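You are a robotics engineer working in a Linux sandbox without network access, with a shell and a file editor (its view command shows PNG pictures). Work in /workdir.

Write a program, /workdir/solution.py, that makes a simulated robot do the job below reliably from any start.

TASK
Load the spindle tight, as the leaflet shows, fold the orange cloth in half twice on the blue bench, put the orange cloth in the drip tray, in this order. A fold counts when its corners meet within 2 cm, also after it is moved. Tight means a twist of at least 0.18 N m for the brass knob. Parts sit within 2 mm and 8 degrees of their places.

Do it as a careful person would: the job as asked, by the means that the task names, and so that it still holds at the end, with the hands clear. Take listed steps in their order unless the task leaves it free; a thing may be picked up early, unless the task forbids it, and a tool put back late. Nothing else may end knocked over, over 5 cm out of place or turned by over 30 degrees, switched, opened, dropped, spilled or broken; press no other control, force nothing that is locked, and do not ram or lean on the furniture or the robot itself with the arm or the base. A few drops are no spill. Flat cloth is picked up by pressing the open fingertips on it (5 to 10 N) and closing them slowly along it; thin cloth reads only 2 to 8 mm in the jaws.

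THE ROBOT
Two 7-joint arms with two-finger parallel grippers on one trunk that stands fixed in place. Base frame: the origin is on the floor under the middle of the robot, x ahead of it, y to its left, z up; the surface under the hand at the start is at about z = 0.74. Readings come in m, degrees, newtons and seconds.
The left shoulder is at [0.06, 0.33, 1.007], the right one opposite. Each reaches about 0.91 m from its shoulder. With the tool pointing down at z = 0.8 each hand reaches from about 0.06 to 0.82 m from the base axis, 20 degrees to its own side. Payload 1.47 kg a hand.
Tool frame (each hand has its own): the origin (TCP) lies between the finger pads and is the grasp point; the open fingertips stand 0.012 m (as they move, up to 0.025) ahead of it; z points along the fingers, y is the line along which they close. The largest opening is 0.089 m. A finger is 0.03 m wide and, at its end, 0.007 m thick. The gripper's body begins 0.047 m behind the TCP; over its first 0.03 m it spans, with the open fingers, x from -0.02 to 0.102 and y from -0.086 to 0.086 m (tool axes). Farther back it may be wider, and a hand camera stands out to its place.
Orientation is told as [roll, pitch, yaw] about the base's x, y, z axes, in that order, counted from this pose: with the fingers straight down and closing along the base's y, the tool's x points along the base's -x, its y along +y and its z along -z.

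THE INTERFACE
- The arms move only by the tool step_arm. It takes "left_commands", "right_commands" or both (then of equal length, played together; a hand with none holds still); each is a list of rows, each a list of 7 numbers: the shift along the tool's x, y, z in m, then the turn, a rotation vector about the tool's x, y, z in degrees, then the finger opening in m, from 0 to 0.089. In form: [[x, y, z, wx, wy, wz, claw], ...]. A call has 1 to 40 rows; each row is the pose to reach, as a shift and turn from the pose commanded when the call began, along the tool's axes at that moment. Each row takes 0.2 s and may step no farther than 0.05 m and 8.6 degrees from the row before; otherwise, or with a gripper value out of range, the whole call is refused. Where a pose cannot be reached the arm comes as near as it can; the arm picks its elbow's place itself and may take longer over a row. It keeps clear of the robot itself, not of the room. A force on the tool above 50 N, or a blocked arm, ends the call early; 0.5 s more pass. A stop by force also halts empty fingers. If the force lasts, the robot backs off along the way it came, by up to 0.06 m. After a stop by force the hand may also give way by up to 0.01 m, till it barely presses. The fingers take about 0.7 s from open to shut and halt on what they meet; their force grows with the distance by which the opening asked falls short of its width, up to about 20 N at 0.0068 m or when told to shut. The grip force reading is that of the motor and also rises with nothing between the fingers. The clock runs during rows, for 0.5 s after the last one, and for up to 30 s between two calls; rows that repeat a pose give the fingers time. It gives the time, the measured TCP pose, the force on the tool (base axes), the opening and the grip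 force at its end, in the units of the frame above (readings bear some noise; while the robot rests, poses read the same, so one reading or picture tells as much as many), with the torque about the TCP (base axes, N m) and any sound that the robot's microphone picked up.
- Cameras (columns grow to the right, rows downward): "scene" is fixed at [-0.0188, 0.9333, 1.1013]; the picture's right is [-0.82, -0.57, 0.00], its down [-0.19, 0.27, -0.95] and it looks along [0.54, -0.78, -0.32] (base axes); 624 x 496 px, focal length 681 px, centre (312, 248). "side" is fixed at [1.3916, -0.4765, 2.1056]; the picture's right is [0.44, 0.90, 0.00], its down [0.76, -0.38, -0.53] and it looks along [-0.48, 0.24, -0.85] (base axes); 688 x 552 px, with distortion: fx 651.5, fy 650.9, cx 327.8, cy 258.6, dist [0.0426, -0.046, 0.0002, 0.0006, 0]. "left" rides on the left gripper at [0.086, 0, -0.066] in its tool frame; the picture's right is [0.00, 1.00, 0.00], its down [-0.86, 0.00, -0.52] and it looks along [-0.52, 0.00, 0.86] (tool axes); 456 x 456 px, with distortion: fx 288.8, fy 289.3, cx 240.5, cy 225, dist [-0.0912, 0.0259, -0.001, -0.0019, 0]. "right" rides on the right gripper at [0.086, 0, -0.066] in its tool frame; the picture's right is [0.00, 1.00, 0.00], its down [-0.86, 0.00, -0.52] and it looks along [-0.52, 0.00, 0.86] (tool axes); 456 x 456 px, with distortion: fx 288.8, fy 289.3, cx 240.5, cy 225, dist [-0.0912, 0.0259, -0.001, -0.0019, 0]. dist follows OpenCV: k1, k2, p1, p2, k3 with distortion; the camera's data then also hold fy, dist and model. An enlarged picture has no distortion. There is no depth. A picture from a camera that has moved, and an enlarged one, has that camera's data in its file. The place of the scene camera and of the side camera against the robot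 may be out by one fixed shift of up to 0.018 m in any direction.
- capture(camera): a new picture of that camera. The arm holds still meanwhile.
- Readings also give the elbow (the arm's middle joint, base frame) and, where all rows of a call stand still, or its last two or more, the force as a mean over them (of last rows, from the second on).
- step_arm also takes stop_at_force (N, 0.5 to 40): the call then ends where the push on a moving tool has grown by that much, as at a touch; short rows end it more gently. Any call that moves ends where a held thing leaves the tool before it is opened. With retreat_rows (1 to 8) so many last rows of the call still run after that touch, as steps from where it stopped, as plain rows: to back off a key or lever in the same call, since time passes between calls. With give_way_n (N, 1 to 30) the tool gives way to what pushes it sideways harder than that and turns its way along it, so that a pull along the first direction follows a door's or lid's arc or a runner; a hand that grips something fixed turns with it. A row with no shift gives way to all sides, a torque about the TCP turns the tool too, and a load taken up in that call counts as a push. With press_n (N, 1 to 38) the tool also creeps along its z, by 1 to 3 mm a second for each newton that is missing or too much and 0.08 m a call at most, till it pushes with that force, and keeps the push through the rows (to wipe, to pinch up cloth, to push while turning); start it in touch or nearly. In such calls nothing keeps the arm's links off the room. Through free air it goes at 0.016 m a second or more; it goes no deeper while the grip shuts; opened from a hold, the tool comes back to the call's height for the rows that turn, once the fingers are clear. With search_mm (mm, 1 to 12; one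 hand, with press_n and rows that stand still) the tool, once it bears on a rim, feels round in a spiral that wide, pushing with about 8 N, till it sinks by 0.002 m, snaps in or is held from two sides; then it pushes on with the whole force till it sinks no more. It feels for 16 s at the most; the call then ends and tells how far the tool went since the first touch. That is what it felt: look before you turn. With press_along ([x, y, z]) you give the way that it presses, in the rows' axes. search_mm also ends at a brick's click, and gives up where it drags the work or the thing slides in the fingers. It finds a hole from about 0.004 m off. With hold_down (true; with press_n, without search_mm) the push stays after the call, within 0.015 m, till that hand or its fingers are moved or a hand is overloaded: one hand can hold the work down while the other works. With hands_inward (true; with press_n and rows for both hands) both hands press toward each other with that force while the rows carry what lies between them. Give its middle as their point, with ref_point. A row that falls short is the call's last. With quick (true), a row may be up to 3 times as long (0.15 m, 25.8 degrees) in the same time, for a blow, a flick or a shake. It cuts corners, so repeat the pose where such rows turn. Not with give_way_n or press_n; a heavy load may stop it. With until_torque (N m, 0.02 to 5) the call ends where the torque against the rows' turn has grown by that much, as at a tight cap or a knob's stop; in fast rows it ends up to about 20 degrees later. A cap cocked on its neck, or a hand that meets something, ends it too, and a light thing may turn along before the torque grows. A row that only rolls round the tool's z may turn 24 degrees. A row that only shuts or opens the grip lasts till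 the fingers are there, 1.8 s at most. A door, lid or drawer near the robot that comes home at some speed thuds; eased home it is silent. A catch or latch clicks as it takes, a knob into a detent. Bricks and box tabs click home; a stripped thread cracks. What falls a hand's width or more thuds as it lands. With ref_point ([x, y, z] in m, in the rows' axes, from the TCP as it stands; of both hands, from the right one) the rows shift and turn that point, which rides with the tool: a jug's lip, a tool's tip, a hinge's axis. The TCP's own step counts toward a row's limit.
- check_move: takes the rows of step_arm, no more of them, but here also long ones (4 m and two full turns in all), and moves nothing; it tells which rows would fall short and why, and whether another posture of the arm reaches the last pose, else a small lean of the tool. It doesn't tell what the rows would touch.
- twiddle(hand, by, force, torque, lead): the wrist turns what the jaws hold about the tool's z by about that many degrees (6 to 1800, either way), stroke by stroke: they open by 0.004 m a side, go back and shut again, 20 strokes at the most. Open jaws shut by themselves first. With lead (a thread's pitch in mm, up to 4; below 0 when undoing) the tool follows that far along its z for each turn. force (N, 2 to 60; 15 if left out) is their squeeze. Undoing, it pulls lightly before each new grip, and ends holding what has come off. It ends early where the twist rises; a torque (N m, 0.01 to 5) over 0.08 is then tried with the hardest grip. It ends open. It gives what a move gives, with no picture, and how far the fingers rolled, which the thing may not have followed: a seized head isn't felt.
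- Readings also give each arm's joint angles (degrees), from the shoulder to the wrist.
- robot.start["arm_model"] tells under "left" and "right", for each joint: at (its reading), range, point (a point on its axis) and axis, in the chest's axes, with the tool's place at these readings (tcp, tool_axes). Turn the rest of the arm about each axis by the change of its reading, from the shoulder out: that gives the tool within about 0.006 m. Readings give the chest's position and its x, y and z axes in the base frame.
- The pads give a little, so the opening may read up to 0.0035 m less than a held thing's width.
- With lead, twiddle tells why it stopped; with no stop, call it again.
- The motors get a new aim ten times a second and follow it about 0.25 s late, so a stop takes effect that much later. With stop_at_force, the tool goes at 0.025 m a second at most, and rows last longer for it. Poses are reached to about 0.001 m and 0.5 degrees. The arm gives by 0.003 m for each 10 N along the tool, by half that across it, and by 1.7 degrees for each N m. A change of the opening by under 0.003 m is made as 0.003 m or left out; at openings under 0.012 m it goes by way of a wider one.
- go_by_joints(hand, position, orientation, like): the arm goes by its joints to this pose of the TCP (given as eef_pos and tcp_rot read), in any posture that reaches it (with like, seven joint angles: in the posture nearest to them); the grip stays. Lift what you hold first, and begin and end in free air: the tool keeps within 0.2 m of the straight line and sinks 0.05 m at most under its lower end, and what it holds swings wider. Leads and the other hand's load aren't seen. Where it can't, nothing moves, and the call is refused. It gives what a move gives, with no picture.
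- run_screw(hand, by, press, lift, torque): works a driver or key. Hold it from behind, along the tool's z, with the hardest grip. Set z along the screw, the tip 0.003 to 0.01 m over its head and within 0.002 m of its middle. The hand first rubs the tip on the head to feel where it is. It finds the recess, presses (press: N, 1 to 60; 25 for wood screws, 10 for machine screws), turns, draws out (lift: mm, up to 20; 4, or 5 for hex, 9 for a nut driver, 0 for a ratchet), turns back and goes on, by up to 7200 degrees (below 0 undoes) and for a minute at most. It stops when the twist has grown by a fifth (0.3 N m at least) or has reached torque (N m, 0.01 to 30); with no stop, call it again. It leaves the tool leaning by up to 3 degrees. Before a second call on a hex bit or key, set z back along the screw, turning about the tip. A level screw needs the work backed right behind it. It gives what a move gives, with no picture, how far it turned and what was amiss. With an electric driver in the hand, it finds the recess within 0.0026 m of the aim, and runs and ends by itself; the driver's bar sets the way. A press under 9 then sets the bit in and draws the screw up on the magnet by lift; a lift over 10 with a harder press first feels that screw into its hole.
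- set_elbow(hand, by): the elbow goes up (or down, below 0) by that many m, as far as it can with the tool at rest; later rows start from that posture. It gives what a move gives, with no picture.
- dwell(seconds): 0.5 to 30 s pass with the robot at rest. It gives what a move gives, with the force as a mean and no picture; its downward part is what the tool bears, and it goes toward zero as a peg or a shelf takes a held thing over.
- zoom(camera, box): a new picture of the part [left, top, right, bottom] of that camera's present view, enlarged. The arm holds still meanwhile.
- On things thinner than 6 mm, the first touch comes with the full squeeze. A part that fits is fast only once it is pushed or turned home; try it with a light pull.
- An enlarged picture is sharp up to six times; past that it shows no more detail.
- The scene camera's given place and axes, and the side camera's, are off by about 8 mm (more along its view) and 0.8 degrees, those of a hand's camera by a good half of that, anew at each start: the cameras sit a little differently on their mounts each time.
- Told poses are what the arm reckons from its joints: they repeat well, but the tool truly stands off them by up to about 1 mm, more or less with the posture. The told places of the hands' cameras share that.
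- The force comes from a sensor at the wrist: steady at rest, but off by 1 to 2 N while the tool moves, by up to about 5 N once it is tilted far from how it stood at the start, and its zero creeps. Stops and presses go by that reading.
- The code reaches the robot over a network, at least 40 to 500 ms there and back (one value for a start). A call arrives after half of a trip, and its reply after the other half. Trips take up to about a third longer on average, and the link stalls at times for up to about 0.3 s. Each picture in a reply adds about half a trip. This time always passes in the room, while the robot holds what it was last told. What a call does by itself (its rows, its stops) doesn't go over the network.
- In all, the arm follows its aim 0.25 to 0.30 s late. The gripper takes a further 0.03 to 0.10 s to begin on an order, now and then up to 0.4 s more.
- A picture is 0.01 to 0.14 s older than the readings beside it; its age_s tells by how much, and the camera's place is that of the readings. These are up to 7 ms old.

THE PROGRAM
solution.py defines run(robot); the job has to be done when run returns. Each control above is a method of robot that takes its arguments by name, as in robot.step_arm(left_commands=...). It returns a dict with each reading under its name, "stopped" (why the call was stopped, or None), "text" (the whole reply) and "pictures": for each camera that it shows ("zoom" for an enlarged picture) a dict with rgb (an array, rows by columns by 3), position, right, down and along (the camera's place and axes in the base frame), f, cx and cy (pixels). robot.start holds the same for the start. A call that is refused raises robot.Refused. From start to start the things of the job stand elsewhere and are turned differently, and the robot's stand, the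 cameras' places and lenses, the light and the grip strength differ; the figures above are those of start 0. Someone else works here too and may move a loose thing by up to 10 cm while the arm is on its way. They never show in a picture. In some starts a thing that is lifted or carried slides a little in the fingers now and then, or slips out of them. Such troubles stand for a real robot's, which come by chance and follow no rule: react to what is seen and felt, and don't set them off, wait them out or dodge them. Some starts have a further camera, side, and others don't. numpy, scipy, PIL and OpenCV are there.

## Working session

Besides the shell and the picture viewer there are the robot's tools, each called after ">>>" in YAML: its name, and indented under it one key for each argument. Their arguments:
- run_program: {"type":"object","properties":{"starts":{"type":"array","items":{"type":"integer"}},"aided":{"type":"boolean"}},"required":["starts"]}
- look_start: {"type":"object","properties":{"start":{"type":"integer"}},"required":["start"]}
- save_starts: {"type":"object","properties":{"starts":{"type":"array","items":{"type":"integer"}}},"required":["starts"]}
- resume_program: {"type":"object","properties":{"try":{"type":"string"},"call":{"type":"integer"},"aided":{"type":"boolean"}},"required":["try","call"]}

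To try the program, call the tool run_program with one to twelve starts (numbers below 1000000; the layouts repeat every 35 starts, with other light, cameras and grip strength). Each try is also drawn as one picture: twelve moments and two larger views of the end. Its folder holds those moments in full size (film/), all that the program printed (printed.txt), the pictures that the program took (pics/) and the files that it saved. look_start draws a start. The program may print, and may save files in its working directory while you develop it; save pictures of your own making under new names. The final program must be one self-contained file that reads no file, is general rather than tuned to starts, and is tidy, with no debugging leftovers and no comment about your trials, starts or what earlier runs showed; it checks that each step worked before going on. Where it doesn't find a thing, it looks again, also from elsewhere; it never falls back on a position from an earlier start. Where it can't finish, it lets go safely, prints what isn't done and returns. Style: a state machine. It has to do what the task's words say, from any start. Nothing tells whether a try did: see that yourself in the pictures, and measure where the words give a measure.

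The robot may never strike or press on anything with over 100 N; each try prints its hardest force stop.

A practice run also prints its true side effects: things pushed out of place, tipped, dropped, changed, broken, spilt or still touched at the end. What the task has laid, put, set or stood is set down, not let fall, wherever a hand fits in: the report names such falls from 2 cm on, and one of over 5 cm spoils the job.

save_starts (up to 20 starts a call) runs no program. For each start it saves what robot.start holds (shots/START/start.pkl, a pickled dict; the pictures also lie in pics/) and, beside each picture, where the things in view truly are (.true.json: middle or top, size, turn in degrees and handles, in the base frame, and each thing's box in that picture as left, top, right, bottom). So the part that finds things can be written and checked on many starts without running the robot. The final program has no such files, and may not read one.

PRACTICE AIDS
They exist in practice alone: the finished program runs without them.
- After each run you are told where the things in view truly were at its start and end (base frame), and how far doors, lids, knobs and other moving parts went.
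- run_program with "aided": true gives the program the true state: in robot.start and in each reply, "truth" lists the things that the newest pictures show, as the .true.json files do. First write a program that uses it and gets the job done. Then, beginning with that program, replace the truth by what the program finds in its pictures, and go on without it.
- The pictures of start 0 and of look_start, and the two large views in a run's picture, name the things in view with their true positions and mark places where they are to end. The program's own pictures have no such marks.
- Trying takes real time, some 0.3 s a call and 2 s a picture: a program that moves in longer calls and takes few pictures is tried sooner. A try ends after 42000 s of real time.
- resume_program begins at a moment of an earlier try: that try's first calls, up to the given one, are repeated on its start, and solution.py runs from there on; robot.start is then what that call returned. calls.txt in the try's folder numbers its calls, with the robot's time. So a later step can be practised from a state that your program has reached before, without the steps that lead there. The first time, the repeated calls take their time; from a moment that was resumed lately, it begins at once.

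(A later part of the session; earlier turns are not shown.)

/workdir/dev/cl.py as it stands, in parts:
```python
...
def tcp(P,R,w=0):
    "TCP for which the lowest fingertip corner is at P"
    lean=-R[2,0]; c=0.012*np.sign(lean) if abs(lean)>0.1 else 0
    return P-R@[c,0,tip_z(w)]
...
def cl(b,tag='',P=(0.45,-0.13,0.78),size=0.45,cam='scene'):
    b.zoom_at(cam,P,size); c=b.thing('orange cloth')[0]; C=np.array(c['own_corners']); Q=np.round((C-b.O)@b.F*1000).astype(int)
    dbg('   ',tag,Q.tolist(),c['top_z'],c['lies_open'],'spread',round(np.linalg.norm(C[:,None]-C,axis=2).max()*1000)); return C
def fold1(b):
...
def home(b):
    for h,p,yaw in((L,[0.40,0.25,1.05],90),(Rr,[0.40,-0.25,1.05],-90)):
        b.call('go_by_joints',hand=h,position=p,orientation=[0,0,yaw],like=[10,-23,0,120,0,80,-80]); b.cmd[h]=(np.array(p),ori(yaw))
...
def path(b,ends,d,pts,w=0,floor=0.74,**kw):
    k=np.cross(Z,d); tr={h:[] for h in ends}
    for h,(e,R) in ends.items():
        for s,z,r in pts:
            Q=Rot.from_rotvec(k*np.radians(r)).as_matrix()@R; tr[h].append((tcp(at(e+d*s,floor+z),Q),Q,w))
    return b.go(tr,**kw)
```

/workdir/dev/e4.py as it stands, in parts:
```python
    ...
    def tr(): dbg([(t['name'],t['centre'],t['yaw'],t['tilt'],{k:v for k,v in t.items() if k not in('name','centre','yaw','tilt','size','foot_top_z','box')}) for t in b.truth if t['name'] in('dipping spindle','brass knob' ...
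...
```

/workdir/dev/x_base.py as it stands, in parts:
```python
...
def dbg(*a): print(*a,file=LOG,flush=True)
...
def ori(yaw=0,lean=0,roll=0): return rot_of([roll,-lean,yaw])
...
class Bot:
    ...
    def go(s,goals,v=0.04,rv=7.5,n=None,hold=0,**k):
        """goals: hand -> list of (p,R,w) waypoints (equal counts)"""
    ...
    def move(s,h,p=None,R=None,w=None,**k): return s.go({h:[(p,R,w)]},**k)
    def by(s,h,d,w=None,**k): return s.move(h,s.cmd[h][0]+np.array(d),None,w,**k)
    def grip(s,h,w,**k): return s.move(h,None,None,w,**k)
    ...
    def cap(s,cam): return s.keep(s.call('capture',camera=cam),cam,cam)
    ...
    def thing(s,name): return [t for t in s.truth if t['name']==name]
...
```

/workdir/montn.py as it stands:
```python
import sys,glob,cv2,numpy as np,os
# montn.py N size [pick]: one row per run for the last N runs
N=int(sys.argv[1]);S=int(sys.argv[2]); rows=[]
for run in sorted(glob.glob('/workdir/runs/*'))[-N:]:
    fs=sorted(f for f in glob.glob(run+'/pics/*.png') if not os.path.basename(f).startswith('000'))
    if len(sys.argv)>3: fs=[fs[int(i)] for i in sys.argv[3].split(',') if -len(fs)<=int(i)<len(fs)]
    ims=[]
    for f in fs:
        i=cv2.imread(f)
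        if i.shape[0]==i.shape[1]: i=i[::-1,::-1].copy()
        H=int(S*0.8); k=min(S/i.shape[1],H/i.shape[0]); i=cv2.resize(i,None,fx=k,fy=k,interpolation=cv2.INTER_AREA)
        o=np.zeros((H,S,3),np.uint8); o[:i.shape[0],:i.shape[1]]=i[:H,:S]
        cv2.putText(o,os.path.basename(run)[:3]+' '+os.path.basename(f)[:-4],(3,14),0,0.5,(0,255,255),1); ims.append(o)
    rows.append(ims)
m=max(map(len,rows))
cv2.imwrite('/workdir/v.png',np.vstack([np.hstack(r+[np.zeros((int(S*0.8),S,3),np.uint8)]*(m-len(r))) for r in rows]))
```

>>> run_program:
  starts: [0,5,2,7]
  aided: true

```text
start 0: the program ran to its end; ended at 181 s after 90 calls; force stops 0; side effects: none; picture: runs/018_start0/film.png
truly, at the start (base frame, m): dipping spindle middle [0.558, 0.13, 0.795], turned -176.0 degrees; white spacer middle [0.641, 0.12, 0.747], turned -160.0 degrees; large stator middle [0.415, 0.253, 0.75], turned 59.0 degrees; white spacer middle [0.626, 0.206, 0.747], turned 55.0 degrees; medium stator middle [0.47, 0.134, 0.748], turned 82.0 degrees; white spacer middle [0.566, 0.404, 0.747], turned -103.0 degrees; small stator middle [0.426, 0.331, 0.747], turned -12.0 degrees; brass knob middle [0.355, 0.401, 0.751], turned -77.0 degrees; orange cloth middle [0.455, -0.135, 0.741], its own corners [[0.314, 0.017, 0.741], [0.299, -0.271, 0.741], [0.596, -0.287, 0.741], [0.608, -0.003, 0.741]], 100% lying open; blue bench top [0.6, -0.1, 0.74], turned -90.0 degrees; drip tray top [0.495, -0.453, 0.744], turned -82.0 degrees; leaflet middle [0.816, 0.261, 0.873], turned -89.0 degrees; drip tray middle [0.495, -0.453, 0.75], turned -82.0 degrees
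truly, at the end (base frame, m): dipping spindle middle [0.558, 0.13, 0.795], turned -176.0 degrees; white spacer middle [0.641, 0.12, 0.747], turned -160.0 degrees; large stator middle [0.415, 0.253, 0.75], turned 59.0 degrees; white spacer middle [0.626, 0.206, 0.747], turned 55.0 degrees; medium stator middle [0.47, 0.134, 0.748], turned 82.0 degrees; white spacer middle [0.566, 0.404, 0.747], turned -103.0 degrees; small stator middle [0.426, 0.331, 0.747], turned -12.0 degrees; brass knob middle [0.355, 0.401, 0.751], turned -77.0 degrees; orange cloth middle [0.475, -0.131, 0.742], its own corners [[0.554, 0.007, 0.741], [0.528, -0.288, 0.741], [0.54, -0.28, 0.742], [0.556, 0.01, 0.742]], 52% lying open; blue bench top [0.6, -0.1, 0.74], turned -90.0 degrees; drip tray top [0.495, -0.453, 0.744], turned -82.0 degrees; drip tray middle [0.495, -0.453, 0.75], turned -82.0 degrees; leaflet middle [0.816, 0.261, 0.873], turned -89.0 degrees

start 5: the program ran to its end; ended at 194 s after 90 calls; force stops 0; side effects: none; picture: runs/018_start5/film.png
truly, at the start (base frame, m): dipping spindle middle [0.577, 0.259, 0.795], turned 7.0 degrees; white spacer middle [0.473, 0.278, 0.747], turned 150.0 degrees; large stator middle [0.429, 0.468, 0.75], turned 31.0 degrees; white spacer middle [0.363, 0.306, 0.747], turned -1.0 degrees; medium stator middle [0.432, 0.383, 0.748], turned 133.0 degrees; white spacer middle [0.358, 0.399, 0.747], turned -119.0 degrees; small stator middle [0.407, 0.241, 0.747], turned -174.0 degrees; brass knob middle [0.492, 0.223, 0.751], turned 26.0 degrees; orange cloth middle [0.503, 0.008, 0.741], its own corners [[0.334, 0.128, 0.741], [0.379, -0.157, 0.741], [0.673, -0.111, 0.741], [0.625, 0.168, 0.741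]], 100% lying open; blue bench top [0.6, 0.05, 0.74], turned -90.0 degrees; drip tray top [0.492, -0.326, 0.744], turned -83.0 degrees; drip tray middle [0.492, -0.326, 0.75], turned -83.0 degrees; leaflet middle [0.758, 0.318, 0.873], turned -94.0 degrees
truly, at the end (base frame, m): dipping spindle middle [0.577, 0.259, 0.795], turned 7.0 degrees; white spacer middle [0.473, 0.278, 0.747], turned 150.0 degrees; large stator middle [0.429, 0.468, 0.75], turned 31.0 degrees; white spacer middle [0.363, 0.306, 0.747], turned -1.0 degrees; medium stator middle [0.432, 0.383, 0.748], turned 133.0 degrees; white spacer middle [0.358, 0.399, 0.747], turned -119.0 degrees; small stator middle [0.407, 0.241, 0.747], turned -174.0 degrees; brass knob middle [0.492, 0.223, 0.751], turned 26.0 degrees; orange cloth middle [0.473, 0.008, 0.742], its own corners [[0.531, 0.153, 0.741], [0.545, -0.143, 0.741], [0.563, -0.128, 0.741], [0.529, 0.162, 0.742]], 51% lying open; blue bench top [0.6, 0.05, 0.74], turned -90.0 degrees; drip tray top [0.492, -0.326, 0.744], turned -83.0 degrees; drip tray middle [0.492, -0.326, 0.75], turned -83.0 degrees; leaflet middle [0.758, 0.318, 0.873], turned -94.0 degrees

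start 2: the program ran to its end; ended at 213 s after 90 calls; force stops 0; side effects: none; picture: runs/018_start2/film.png
truly, at the start (base frame, m): dipping spindle middle [0.548, 0.15, 0.795], turned 102.0 degrees; white spacer middle [0.549, 0.277, 0.747], turned -178.0 degrees; large stator middle [0.662, 0.201, 0.75], turned -27.0 degrees; white spacer middle [0.702, 0.383, 0.747], turned 164.0 degrees; medium stator middle [0.458, 0.221, 0.748], turned -178.0 degrees; white spacer middle [0.545, 0.374, 0.747], turned 70.0 degrees; small stator middle [0.347, 0.154, 0.747], turned 149.0 degrees; brass knob middle [0.451, 0.156, 0.751], turned 81.0 degrees; orange cloth middle [0.573, -0.084, 0.741], its own corners [[0.421, 0.057, 0.741], [0.428, -0.232, 0.741], [0.725, -0.225, 0.741], [0.716, 0.059, 0.741]], 100% lying open; blue bench top [0.65, -0.05, 0.74], turned -90.0 degrees; drip tray top [0.621, -0.349, 0.744], turned -91.0 degrees; leaflet middle [0.862, 0.226, 0.873], turned -92.0 degrees; drip tray middle [0.621, -0.349, 0.75], turned -91.0 degrees
truly, at the end (base frame, m): dipping spindle middle [0.548, 0.15, 0.795], turned 102.0 degrees; white spacer middle [0.549, 0.277, 0.747], turned -178.0 degrees; large stator middle [0.662, 0.201, 0.75], turned -27.0 degrees; white spacer middle [0.702, 0.383, 0.747], turned 164.0 degrees; medium stator middle [0.458, 0.221, 0.748], turned -178.0 degrees; white spacer middle [0.545, 0.374, 0.747], turned 70.0 degrees; small stator middle [0.347, 0.154, 0.747], turned 149.0 degrees; brass knob middle [0.451, 0.156, 0.751], turned 81.0 degrees; orange cloth middle [0.478, -0.1, 0.742], its own corners [[0.531, 0.057, 0.741], [0.564, -0.233, 0.741], [0.552, -0.24, 0.757], [0.54, 0.043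, 0.743]], 51% lying open; blue bench top [0.65, -0.05, 0.74], turned -90.0 degrees; drip tray top [0.621, -0.353, 0.744], turned -90.0 degrees; drip tray middle [0.621, -0.353, 0.75], turned -90.0 degrees; leaflet middle [0.862, 0.226, 0.873], turned -92.0 degrees

start 7: the program ran to its end; ended at 216 s after 90 calls; force stops 0; side effects: none; picture: runs/018_start7/film.png
truly, at the start (base frame, m): dipping spindle middle [0.499, 0.163, 0.795], turned -7.0 degrees; white spacer middle [0.421, 0.426, 0.747], turned -90.0 degrees; large stator middle [0.613, 0.157, 0.75], turned -47.0 degrees; white spacer middle [0.367, 0.436, 0.747], turned -107.0 degrees; medium stator middle [0.432, 0.353, 0.748], turned 52.0 degrees; white spacer middle [0.553, 0.239, 0.747], turned -25.0 degrees; small stator middle [0.504, 0.276, 0.747], turned -84.0 degrees; brass knob middle [0.339, 0.141, 0.751], turned -92.0 degrees; orange cloth middle [0.542, -0.066, 0.741], its own corners [[0.383, 0.067, 0.741], [0.404, -0.221, 0.741], [0.701, -0.199, 0.741], [0.677, 0.083, 0.741]], 100% lying open; blue bench top [0.65, -0.05, 0.74], turned -90.0 degrees; drip tray top [0.496, -0.378, 0.744], turned -91.0 degrees; drip tray middle [0.496, -0.378, 0.75], turned -91.0 degrees; leaflet middle [0.818, 0.284, 0.873], turned -86.0 degrees
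truly, at the end (base frame, m): dipping spindle middle [0.499, 0.163, 0.795], turned -7.0 degrees; white spacer middle [0.421, 0.426, 0.747], turned -90.0 degrees; large stator middle [0.613, 0.157, 0.75], turned -47.0 degrees; white spacer middle [0.367, 0.436, 0.747], turned -107.0 degrees; medium stator middle [0.432, 0.353, 0.748], turned 52.0 degrees; white spacer middle [0.553, 0.239, 0.747], turned -25.0 degrees; small stator middle [0.504, 0.276, 0.747], turned -84.0 degrees; brass knob middle [0.339, 0.141, 0.751], turned -92.0 degrees; orange cloth middle [0.467, -0.068, 0.742], its own corners [[0.528, 0.079, 0.741], [0.541, -0.217, 0.741], [0.549, -0.208, 0.742], [0.53, 0.082, 0.742]], 51% lying open; blue bench top [0.65, -0.05, 0.74], turned -90.0 degrees; drip tray top [0.496, -0.378, 0.744], turned -91.0 degrees; drip tray middle [0.496, -0.378, 0.75], turned -91.0 degrees; leaflet middle [0.818, 0.284, 0.873], turned -86.0 degrees
```

```bash
cd /workdir; ./dbgs 4 300 | sed -E 's/, [0-9]+\]/]/g; s/ spread.*//; s/\], \[/|/g'
```

```text
## 018_start0
pinch [(0.0024, 13.0), (0.0024, 19.9)]
    done [[76, 157|86, -142|88, -141|77, 150]] 0.748 0.51
lift 0.01
    seed [[67, 156|70, -138|73, -137|68, 150]] 0.766 0.49
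   w [(0.0043, 4.5), (0.0031, 2.3)]
    pinched [[79, 143|70, -136|83, -122|80, 136]] 0.775 0.46
    smoothed [[80, 152|72, -145|84, -139|81, 154]] 0.756 0.52
seq 0.018
    seed [[68, 150|61, -143|71, -138|68, 153]] 0.757 0.49
   w [(0.0041, 20.0), (0.0041, 19.8)]
    pinched [[85, 134|77, -128|94, -106|86, 134]] 0.765 0.46
    smoothed [[85, 147|76, -149|91, -136|84, 155]] 0.755 0.52
sim 0.01
   w [(0.0036, 19.7), (0.0041, 19.2)]
    pinched [[88, 134|78, -129|92, -116|90, 131]] 0.767 0.45
    smoothed [[87, 149|78, -147|90, -139|89, 152]] 0.756 0.51
seq 0.01
    seed [[77, 147|67, -145|79, -137|77, 151]] 0.757 0.48
   w [(0.0041, 20.3), (0.0043, 19.9)]
    pinched [[92, 133|85, -127|96, -115|93, 133]] 0.768 0.46
    smoothed [[91, 149|83, -147|94, -139|93, 152]] 0.756 0.52
## 018_start2
pinch [(0.0026, 27.7), (0.0026, 18.3)]
    done [[-14, 154|-3, -143|-2, -143|-14, 148]] 0.746 0.52
sim 0.01
   w [(0.0026, 12.5), (0.0026, 27.7)]
    pinched [[-33, 159|-7, -125|-7, -124|-18, 137]] 0.764 0.46
   ! 26 row 3 (left hand): the held thing left the tool; the commanded pose is now the measured one
    smoothed [[-30, 166|-6, -130|-7, -140|-16, 154]] 0.756 0.51
seq 0.01
    seed [[-44, 161|-16, -129|-18, -138|-30, 150]] 0.76 0.48
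   w [(0.0035, 10.3), (0.0026, 27.2)]
    pinched [[-35, 156|-15, -127|-3, -120|-22, 142]] 0.766 0.47
   ! 47 row 3 (left hand): the held thing left the tool; the commanded pose is now the measured one
    smoothed [[-30, 156|-14, -137|-6, -142|-19, 149]] 0.756 0.5
lift 0.01
    seed [[-41, 152|-23, -137|-19, -142|-31, 145]] 0.769 0.48
   w [(0.0035, 27.6), (0.0038, 27.7)]
    pinched [[-26, 137|-11, -121|-6, -124|-16, 121]] 0.777 0.44
    smoothed [[-35, 142|-11, -143|-19, -148|-26, 130]] 0.756 0.51
seq 0.018
    seed [[-59, 141|-19, -140|-27, -148|-51, 131]] 0.76 0.47
   w [(0.0035, 22.0), (0.0112, 19.2)]
    pinched [[-43, 131|-10, -127|-17, -139|-34, 117]] 0.769 0.46
    smoothed [[-39, 143|-11, -148|-23, -154|-31, 129]] 0.76 0.51
## 018_start5
pinch [(0.0023, 21.1), (0.0023, 28.5)]
    done [[33, 150|32, -148|35, -148|34, 143]] 0.748 0.52
lift 0.01
    seed [[21, 148|18, -147|20, -146|22, 141]] 0.767 0.48
   w [(0.0049, 7.0), (0.0049, 21.4)]
    pinched [[31, 135|30, -132|33, -130|32, 128]] 0.777 0.46
    smoothed [[31, 149|30, -149|32, -149|33, 145]] 0.746 0.52
seq 0.018
    seed [[20, 148|18, -145|19, -146|21, 142]] 0.757 0.48
   w [(0.0034, 27.8), (0.0042, 28.0)]
    pinched [[36, 131|31, -132|53, -104|37, 126]] 0.765 0.46
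    smoothed [[34, 146|27, -151|47, -133|33, 149]] 0.754 0.51
sim 0.01
   w [(0.0027, 28.3), (0.0046, 21.9)]
    pinched [[34, 129|25, -133|46, -116|33, 132]] 0.765 0.45
    smoothed [[36, 148|26, -149|46, -136|33, 156]] 0.755 0.52
seq 0.01
    seed [[26, 148|16, -148|36, -136|21, 155]] 0.756 0.5
   w [(0.0034, 19.4), (0.0027, 27.7)]
    pinched [[52, 123|21, -140|40, -127|49, 130]] 0.765 0.47
    smoothed [[49, 140|20, -155|40, -142|49, 150]] 0.755 0.51
## 018_start7
pinch [(0.003, 3.7), (0.003, 2.8)]
    done [[-8, 155|-3, -144|-2, -144|-7, 148]] 0.748 0.51
seq 0.01
    seed [[-20, 153|-18, -142|-17, -142|-20, 147]] 0.757 0.49
   w [(0.0034, 24.2), (0.0027, 2.4)]
    pinched [[-15, 149|-16, -138|-5, -125|-9, 134]] 0.766 0.46
    smoothed [[-12, 154|-16, -144|-6, -144|-8, 150]] 0.755 0.51
lift 0.01
    seed [[-22, 153|-28, -138|-20, -136|-19, 149]] 0.768 0.48
   w [(0.0042, 18.4), (0.0027, 23.9)]
    pinched [[-11, 136|-14, -123|-4, -117|-8, 132]] 0.778 0.45
   ! 53 row 3 (left hand): the held thing left the tool; the commanded pose is now the measured one
    smoothed [[-10, 147|-22, -149|-12, -146|-7, 148]] 0.755 0.52
seq 0.018
    seed [[-21, 145|-34, -148|-25, -144|-19, 145]] 0.757 0.48
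   w [(0.0042, 24.2), (0.003, 23.7)]
    pinched [[-4, 128|-14, -127|-4, -118|-1, 126]] 0.765 0.45
    smoothed [[-4, 147|-17, -149|-6, -142|-1, 148]] 0.756 0.51
sim 0.01
   w [(0.0042, 24.1), (0.0046, 24.0)]
    pinched [[-4, 130|-8, -126|0, -118|-2, 131]] 0.767 0.45
   ! 89 row 3 (left hand): the held thing left the tool; the commanded pose is now the measured one
    smoothed [[-4, 147|-10, -149|-1, -141|-2, 150]] 0.756 0.51
```

```bash
cd /workdir; cat > dev/e14.py <<'E'
VAR={(0.455,-0.135):dict(l0=18,l1=18,up=0.003),(0.503,0.008):dict(l0=0,l1=20,up=0.005),(0.573,-0.084):dict(l0=18,l1=18,up=0.02),(0.542,-0.066):dict(l0=0,l1=20,up=0.02)}
def close(b,hs,press,n=12,shift=np.zeros(3)):
    b.go({h:[(None,None,None)] for h in hs},hold=6,press_n=press)
    b.go({h:[(b.cmd[h][0]+shift,None,0.0)] for h in hs},n=n,hold=1,press_n=press)
def run(robot):
    b=Bot(robot); b.fixed=robot.start['pictures']; W=0.04
    c=b.thing('orange cloth')[0]; V=VAR[min(VAR,key=lambda k:np.hypot(k[0]-c['centre'][0],k[1]-c['centre'][1]))]; dbg(V)
    try:
        home(b); C2,M,ex,ey,yaw=fold1(b); E=C2.mean(0)+ey*0.002
        P={L:E-ex*(0.138 if V['l0'] else 0.128),Rr:E+ex*0.02}; O={L:ori(yaw,V['l0']),Rr:ori(yaw-180,18)}
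        b.go({L:[(tcp(at(P[L]+ey*0.13,0.9),O[L]),O[L],W)],Rr:[(tcp(at(P[Rr]-ey*0.13,0.9),O[Rr]),O[Rr],0.06)]})
        b.go({L:[(tcp(at(P[L],0.87),O[L],W),O[L],W),(tcp(at(P[L],0.75),O[L],W),O[L],W)],Rr:[(tcp(at(P[Rr]+ex*0.03,z),O[Rr],W),O[Rr],0.06) for z in (0.87,0.80)]})
        close(b,[L],6); Q=ori(yaw,V['l1']); A=E-ex*0.138
        for s in (0,0.02,0.04):
            b.go({L:[(tcp(at(A-ex*s,0.742+V['up']),Q),Q,0)],Rr:[(tcp(at(P[Rr]-ex*s,0.78),O[Rr],W),O[Rr],0.06)]},v=0.005,rv=4); C=cl(b,'seed',at(E-ex*0.09,0.76),0.3); b.cap(Rr)
        B=C.mean(0)-ex*0.01
        b.move(Rr,tcp(at(B,0.744+V['up']*0.3),O[Rr],0),O[Rr],0.05,v=0.01); b.grip(Rr,0,n=12,hold=3); dbg('   w',[(b.last[h+'_gripper_width'],b.last[h+'_grip_force']) for h in P])
        en={L:(A-ex*0.04,Q),Rr:(B,O[Rr])}; d=-ey
        path(b,en,d,[(0,0.16,0),(-0.06,0.16,0)],v=0.02,hold=3); cl(b,'hang',at(E-ex*0.1+ey*0.06,0.8),0.3); b.cap(Rr)
    except SystemExit: pass
E
./mk cl e14
```

```text
(no output)
```

>>> run_program:
  starts: [0,5,2,7]
  aided: true

```text
start 0: the program ran to its end; ended at 67 s after 30 calls; force stops 0; side effects: dip cloth is still touched; picture: runs/019_start0/film.png
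truly, at the start (base frame, m): dipping spindle middle [0.558, 0.13, 0.795], turned -176.0 degrees; white spacer middle [0.641, 0.12, 0.747], turned -160.0 degrees; large stator middle [0.415, 0.253, 0.75], turned 59.0 degrees; white spacer middle [0.626, 0.206, 0.747], turned 55.0 degrees; medium stator middle [0.47, 0.134, 0.748], turned 82.0 degrees; white spacer middle [0.566, 0.404, 0.747], turned -103.0 degrees; small stator middle [0.426, 0.331, 0.747], turned -12.0 degrees; brass knob middle [0.355, 0.401, 0.751], turned -77.0 degrees; orange cloth middle [0.455, -0.135, 0.741], its own corners [[0.314, 0.017, 0.741], [0.299, -0.271, 0.741], [0.596, -0.287, 0.741], [0.608, -0.003, 0.741]], 100% lying open; blue bench top [0.6, -0.1, 0.74], turned -90.0 degrees; drip tray top [0.495, -0.453, 0.744], turned -82.0 degrees; leaflet middle [0.816, 0.261, 0.873], turned -89.0 degrees; drip tray middle [0.495, -0.453, 0.75], turned -82.0 degrees
truly, at the end (base frame, m): dipping spindle middle [0.558, 0.13, 0.795], turned -176.0 degrees; white spacer middle [0.641, 0.12, 0.747], turned -160.0 degrees; large stator middle [0.415, 0.253, 0.75], turned 59.0 degrees; white spacer middle [0.626, 0.206, 0.747], turned 55.0 degrees; medium stator middle [0.47, 0.134, 0.748], turned 82.0 degrees; white spacer middle [0.566, 0.404, 0.747], turned -103.0 degrees; small stator middle [0.426, 0.331, 0.747], turned -12.0 degrees; brass knob middle [0.355, 0.401, 0.751], turned -77.0 degrees; orange cloth middle [0.431, -0.074, 0.84], its own corners [[0.506, -0.074, 0.776], [0.504, -0.085, 0.776], [0.503, -0.093, 0.781], [0.504, -0.069, 0.783]], 6% lying open; blue bench top [0.6, -0.1, 0.74], turned -90.0 degrees; drip tray top [0.495, -0.453, 0.744], turned -82.0 degrees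; drip tray middle [0.495, -0.453, 0.75], turned -82.0 degrees

start 5: the program ran to its end; ended at 65 s after 30 calls; force stops 0; side effects: dip cloth is still touched; picture: runs/019_start5/film.png
truly, at the start (base frame, m): dipping spindle middle [0.577, 0.259, 0.795], turned 7.0 degrees; white spacer middle [0.473, 0.278, 0.747], turned 150.0 degrees; large stator middle [0.429, 0.468, 0.75], turned 31.0 degrees; white spacer middle [0.363, 0.306, 0.747], turned -1.0 degrees; medium stator middle [0.432, 0.383, 0.748], turned 133.0 degrees; white spacer middle [0.358, 0.399, 0.747], turned -119.0 degrees; small stator middle [0.407, 0.241, 0.747], turned -174.0 degrees; brass knob middle [0.492, 0.223, 0.751], turned 26.0 degrees; orange cloth middle [0.503, 0.008, 0.741], its own corners [[0.334, 0.128, 0.741], [0.379, -0.157, 0.741], [0.673, -0.111, 0.741], [0.625, 0.168, 0.741]], 100% lying open; blue bench top [0.6, 0.05, 0.74], turned -90.0 degrees; drip tray top [0.492, -0.326, 0.744], turned -83.0 degrees; drip tray middle [0.492, -0.326, 0.75], turned -83.0 degrees; leaflet middle [0.758, 0.318, 0.873], turned -94.0 degrees
truly, at the end (base frame, m): dipping spindle middle [0.577, 0.259, 0.795], turned 7.0 degrees; white spacer middle [0.473, 0.278, 0.747], turned 150.0 degrees; large stator middle [0.429, 0.468, 0.75], turned 31.0 degrees; white spacer middle [0.363, 0.306, 0.747], turned -1.0 degrees; medium stator middle [0.432, 0.383, 0.748], turned 133.0 degrees; white spacer middle [0.358, 0.399, 0.747], turned -119.0 degrees; small stator middle [0.407, 0.241, 0.747], turned -174.0 degrees; brass knob middle [0.492, 0.223, 0.751], turned 26.0 degrees; orange cloth middle [0.43, 0.06, 0.85], its own corners [[0.495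, 0.081, 0.779], [0.511, 0.062, 0.795], [0.508, 0.061, 0.799], [0.502, 0.094, 0.802]], 7% lying open; blue bench top [0.6, 0.05, 0.74], turned -90.0 degrees; drip tray top [0.492, -0.326, 0.744], turned -83.0 degrees; leaflet middle [0.758, 0.318, 0.873], turned -94.0 degrees; drip tray middle [0.492, -0.326, 0.75], turned -83.0 degrees

start 2: the program ran to its end; ended at 75 s after 30 calls; force stops 0; side effects: dip cloth is still touched; picture: runs/019_start2/film.png
truly, at the start (base frame, m): dipping spindle middle [0.548, 0.15, 0.795], turned 102.0 degrees; white spacer middle [0.549, 0.277, 0.747], turned -178.0 degrees; large stator middle [0.662, 0.201, 0.75], turned -27.0 degrees; white spacer middle [0.702, 0.383, 0.747], turned 164.0 degrees; medium stator middle [0.458, 0.221, 0.748], turned -178.0 degrees; white spacer middle [0.545, 0.374, 0.747], turned 70.0 degrees; small stator middle [0.347, 0.154, 0.747], turned 149.0 degrees; brass knob middle [0.451, 0.156, 0.751], turned 81.0 degrees; orange cloth middle [0.573, -0.084, 0.741], its own corners [[0.421, 0.057, 0.741], [0.428, -0.232, 0.741], [0.725, -0.225, 0.741], [0.716, 0.059, 0.741]], 100% lying open; blue bench top [0.65, -0.05, 0.74], turned -90.0 degrees; drip tray top [0.621, -0.349, 0.744], turned -91.0 degrees; leaflet middle [0.862, 0.226, 0.873], turned -92.0 degrees; drip tray middle [0.621, -0.349, 0.75], turned -91.0 degrees
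truly, at the end (base frame, m): dipping spindle middle [0.548, 0.15, 0.795], turned 102.0 degrees; white spacer middle [0.549, 0.277, 0.747], turned -178.0 degrees; large stator middle [0.662, 0.201, 0.75], turned -27.0 degrees; white spacer middle [0.702, 0.383, 0.747], turned 164.0 degrees; medium stator middle [0.458, 0.221, 0.748], turned -178.0 degrees; white spacer middle [0.545, 0.374, 0.747], turned 70.0 degrees; small stator middle [0.347, 0.154, 0.747], turned 149.0 degrees; brass knob middle [0.451, 0.156, 0.751], turned 81.0 degrees; orange cloth middle [0.468, -0.02, 0.838], its own corners [[0.535, -0.017, 0.763], [0.546, -0.021, 0.775], [0.551, -0.024, 0.784], [0.539, -0.009, 0.781]], 6% lying open; blue bench top [0.65, -0.05, 0.74], turned -90.0 degrees; drip tray top [0.621, -0.349, 0.744], turned -91.0 degrees; drip tray middle [0.621, -0.349, 0.75], turned -91.0 degrees; leaflet middle [0.862, 0.226, 0.873], turned -92.0 degrees

start 7: the program ran to its end; ended at 101 s after 30 calls; force stops 0; side effects: dip cloth is still touched; picture: runs/019_start7/film.png
truly, at the start (base frame, m): dipping spindle middle [0.499, 0.163, 0.795], turned -7.0 degrees; white spacer middle [0.421, 0.426, 0.747], turned -90.0 degrees; large stator middle [0.613, 0.157, 0.75], turned -47.0 degrees; white spacer middle [0.367, 0.436, 0.747], turned -107.0 degrees; medium stator middle [0.432, 0.353, 0.748], turned 52.0 degrees; white spacer middle [0.553, 0.239, 0.747], turned -25.0 degrees; small stator middle [0.504, 0.276, 0.747], turned -84.0 degrees; brass knob middle [0.339, 0.141, 0.751], turned -92.0 degrees; orange cloth middle [0.542, -0.066, 0.741], its own corners [[0.383, 0.067, 0.741], [0.404, -0.221, 0.741], [0.701, -0.199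, 0.741], [0.677, 0.083, 0.741]], 100% lying open; blue bench top [0.65, -0.05, 0.74], turned -90.0 degrees; drip tray top [0.496, -0.378, 0.744], turned -91.0 degrees; drip tray middle [0.496, -0.378, 0.75], turned -91.0 degrees; leaflet middle [0.818, 0.284, 0.873], turned -86.0 degrees
truly, at the end (base frame, m): dipping spindle middle [0.499, 0.163, 0.795], turned -7.0 degrees; white spacer middle [0.421, 0.426, 0.747], turned -90.0 degrees; large stator middle [0.613, 0.157, 0.75], turned -47.0 degrees; white spacer middle [0.367, 0.436, 0.747], turned -107.0 degrees; medium stator middle [0.432, 0.353, 0.748], turned 52.0 degrees; white spacer middle [0.553, 0.239, 0.747], turned -25.0 degrees; small stator middle [0.504, 0.276, 0.747], turned -84.0 degrees; brass knob middle [0.339, 0.141, 0.751], turned -92.0 degrees; orange cloth middle [0.441, -0.012, 0.85], its own corners [[0.517, -0.021, 0.791], [0.517, -0.023, 0.792], [0.516, -0.025, 0.797], [0.515, -0.011, 0.798]], 8% lying open; blue bench top [0.65, -0.05, 0.74], turned -90.0 degrees; drip tray top [0.496, -0.378, 0.744], turned -91.0 degrees; drip tray middle [0.496, -0.378, 0.75], turned -91.0 degrees; leaflet middle [0.818, 0.284, 0.873], turned -86.0 degrees
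```

```bash
cd /workdir; ./dbgs 4 300 | sed -E 's/ spread.*//; s/\], \[/|/g'; python3 montn.py 4 260 2,4,5,6,7,8
```

```text
## 019_start0
{'l0': 18, 'l1': 18, 'up': 0.003}
pinch [(0.0024, 19.5), (0.0029, 14.0)]
    done [[75, 150, 1|76, -149, 1|78, -148, 2|75, 143, 3]] 0.745 0.52
    seed [[62, 148, 1|65, -145, 1|66, -144, 2|62, 142, 3]] 0.757 0.49
    seed [[49, 143, 1|52, -138, 1|54, -137, 2|48, 137, 3]] 0.759 0.49
    seed [[31, 141, 1|35, -136, 1|36, -135, 2|32, 135, 3]] 0.763 0.48
   w [(0.0048, 4.3), (0.0065, 12.4)]
    hang [[48, 63, 36|46, 56, 36|46, 49, 41|46, 67, 43]] 0.922 0.06
## 019_start2
{'l0': 18, 'l1': 18, 'up': 0.02}
pinch [(0.0026, 27.8), (0.0026, 26.2)]
    done [[-7, 154, 1|-4, -144, 1|-1, -143, 2|-6, 148, 3]] 0.748 0.52
    seed [[-17, 154, 1|-22, -139, 1|-20, -138, 2|-16, 147, 3]] 0.77 0.49
    seed [[-25, 145, 1|-28, -129, 1|-26, -128, 2|-25, 138, 3]] 0.772 0.47
    seed [[-38, 138, 1|-39, -121, 1|-38, -119, 2|-39, 131, 3]] 0.772 0.44
   w [(0.0051, 6.2), (0.0122, 24.1)]
    hang [[-36, 68, 23|-26, 65, 35|-21, 62, 44|-32, 77, 41]] 0.92 0.06
## 019_start5
{'l0': 0, 'l1': 20, 'up': 0.005}
pinch [(0.0023, 24.4), (0.0023, 28.5)]
    done [[33, 152, 1|30, -147, 1|33, -145, 2|34, 146, 3]] 0.746 0.51
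    seed [[19, 149, 1|16, -142, 1|18, -140, 2|20, 142, 3]] 0.767 0.47
    seed [[16, 136, 1|14, -129, 1|16, -127, 2|16, 129, 3]] 0.78 0.46
    seed [[7, 125, 1|6, -117, 1|9, -114, 2|7, 118, 3]] 0.787 0.44
   w [(0.0034, 24.9), (0.0046, 27.9)]
    hang [[5, 64, 39|15, 48, 55|12, 47, 60|15, 73, 61]] 0.934 0.08
## 019_start7
{'l0': 0, 'l1': 20, 'up': 0.02}
pinch [(0.003, 3.2), (0.0042, 3.3)]
    done [[-5, 151, 1|0, -147, 1|2, -146, 3|-3, 144, 3]] 0.749 0.51
    seed [[-18, 143, 1|-18, -138, 1|-16, -138, 3|-17, 137, 3]] 0.782 0.46
    seed [[-19, 130, 1|-20, -123, 1|-18, -124, 3|-18, 124, 3]] 0.783 0.44
    seed [[-25, 116, 1|-27, -109, 1|-25, -108, 3|-25, 109, 3]] 0.786 0.43
   w [(0.0042, 24.2), (0.0046, 23.6)]
    hang [[-21, 50, 51|-21, 47, 52|-22, 45, 57|-23, 59, 58]] 0.937 0.08
```

View /workdir/v.png

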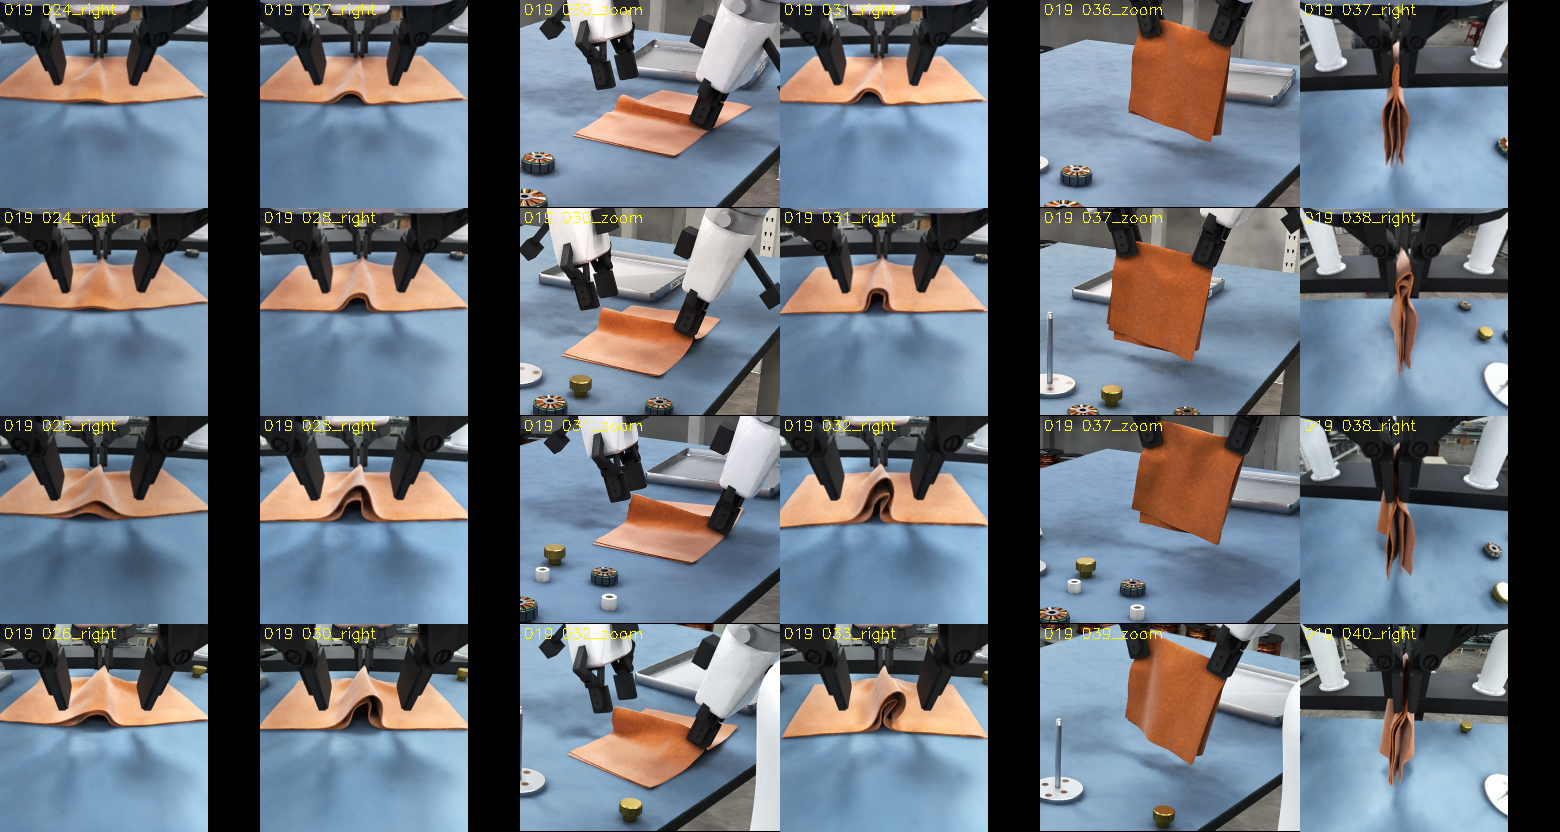

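```bash
cd /workdir; cat >> dev/cl.py <<'E'
def close(b,hs,press,n=12,shift=np.zeros(3)):
    b.go({h:[(None,None,None)] for h in hs},hold=6,press_n=press)
    b.go({h:[(b.cmd[h][0]+shift,None,0.0)] for h in hs},n=n,hold=1,press_n=press)
    dbg('   w',[(b.last[h+'_gripper_width'],b.last[h+'_grip_force']) for h in hs])
def fold2(b,C2,ex,ey,yaw,h1=0.06,s2=0.02,h2=0.03,roll=25,drag=0.04,up=0.003):
    W=0.04; E=C2.mean(0)+ey*0.002; A=E-ex*0.138; O={L:ori(yaw,18),Rr:ori(yaw-180,18)}
    b.go({L:[(tcp(at(A+ey*0.13,0.9),O[L]),O[L],W)],Rr:[(tcp(at(E-ey*0.13,0.9),O[Rr]),O[Rr],0.06)]})
    b.go({L:[(tcp(at(A,z),O[L],W),O[L],W) for z in(0.87,0.75)],Rr:[(tcp(at(E+ex*0.03,z),O[Rr],W),O[Rr],0.05) for z in (0.87,0.80)]})
    close(b,[L],6)
    b.go({L:[(tcp(at(A-ex*s,0.742+up),O[L]),O[L],0) for s in(0,drag)],Rr:[(tcp(at(E-ex*s,0.78),O[Rr],W),O[Rr],0.05) for s in(0,drag)]},v=0.005); A=A-ex*drag
    B=A+ex*0.130
    b.move(Rr,tcp(at(B,0.7445),O[Rr],0),O[Rr],0.05,v=0.01); b.grip(Rr,0,n=12,hold=3); dbg('   w',[(b.last[h+'_gripper_width'],b.last[h+'_grip_force']) for h in O])
    en={L:(A,O[L]),Rr:(B,O[Rr])}; d=-ey; m=(A+B)/2
    path(b,en,d,[(0,0.16,0),(-0.09,0.16,0)],v=0.02,hold=3); cl(b,'hang',at(m+ey*0.09,0.8),0.3)
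    path(b,en,d,[(-0.06,0.13,0),(0.0,h1,roll),(0.03,h1,roll),(0.03+s2,h2,roll)],v=0.012)
    path(b,en,d,[(0.03+s2,h2,roll)],w=0.022,hold=1)
    path(b,en,d,[(0.06+s2,h2+0.01,roll),(0.07+s2,0.15,0)],w=0.022,v=0.015)
    return cl(b,'done2',P=at(m,0.75),size=0.25),m
E
cat > dev/e15.py <<'E'
VAR={(0.455,-0.135):dict(h=0.035,inn=0.03,out=0.01),(0.503,0.008):dict(h=0.07,inn=0.03,out=0.01),(0.573,-0.084):dict(h=0.035,inn=0.022,out=0.012),(0.542,-0.066):dict(h=0.16,inn=0.03,out=0.01),(0.426,-0.094):dict(h=0.07,inn=0.022,out=0.012),(0.42,-0.07):dict(h=0.045,inn=0.022,out=0.012)}
def run(robot):
    b=Bot(robot); b.fixed=robot.start['pictures']; tray=[t for t in b.thing('drip tray') if 'top' in t][0]
    c=b.thing('orange cloth')[0]; V=VAR[min(VAR,key=lambda k:np.hypot(k[0]-c['centre'][0],k[1]-c['centre'][1]))]; dbg(V)
    try:
        home(b); C2,M,ex,ey,yaw=fold1(b); C3,m=fold2(b,C2,ex,ey,yaw)
        b.go({L:[([0.35,0.25,1.0],ori(60),None)],Rr:[(b.cmd[Rr][0]-ey*0.1,None,None)]})
        K=m+ey*((C3.mean(0)-m)@ey-0.143); W=V['inn']+V['out']; P=K+ey*(V['inn']-W/2); R=ori(yaw); h=Rr
        b.move(h,at(P,0.9),ori(yaw-90),W); b.move(h,at(P,0.9),R,W); b.cap(h); b.move(h,at(P,0.775),R,W); close(b,[h],4,n=10,shift=ey*W/2); P=P+ey*W/2; cl(b,'pinched',at(P,0.76),0.15)
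        y=(tray['yaw']+45)%90-45-90; d=np.array([np.cos(np.radians(y)),np.sin(np.radians(y)),0]); T=np.array(tray['top']); T[2]=P[2]
        e=T+d*0.055; k=np.linalg.norm(e-P)*0.4; tr=[]; z=0.765+V['h']
        for t in np.linspace(0,1,12):
            p=(1-t)**3*P+3*(1-t)**2*t*(P-ey*k*0.5)+3*(1-t)*t*t*(e-d*k*1.3)+t**3*e; tr.append((at(p,z if V['h']<0.1 else min(z,0.79+t*0.6,0.81+(1-t)*0.35)),ori(yaw+(y+90-yaw)*min(1,t*1.5)),0))
        b.go({h:tr[:7]},v=0.015); cl(b,'mid',at(b.cmd[h][0]+ey*0.05,0.78),0.3); b.go({h:tr[7:]},v=0.015)
        b.move(h,at(e+d*0.01,0.79),v=0.01); b.grip(h,0.03,hold=1); b.by(h,d*0.02+Z*0.02); b.by(h,Z*0.15); cl(b,'tray',P=at(T,0.75),size=0.25); b.cap(h); dbg(b.thing('drip tray')[0],tray)
    except SystemExit: pass
E
./mk cl e15
```

```text
(no output)
```

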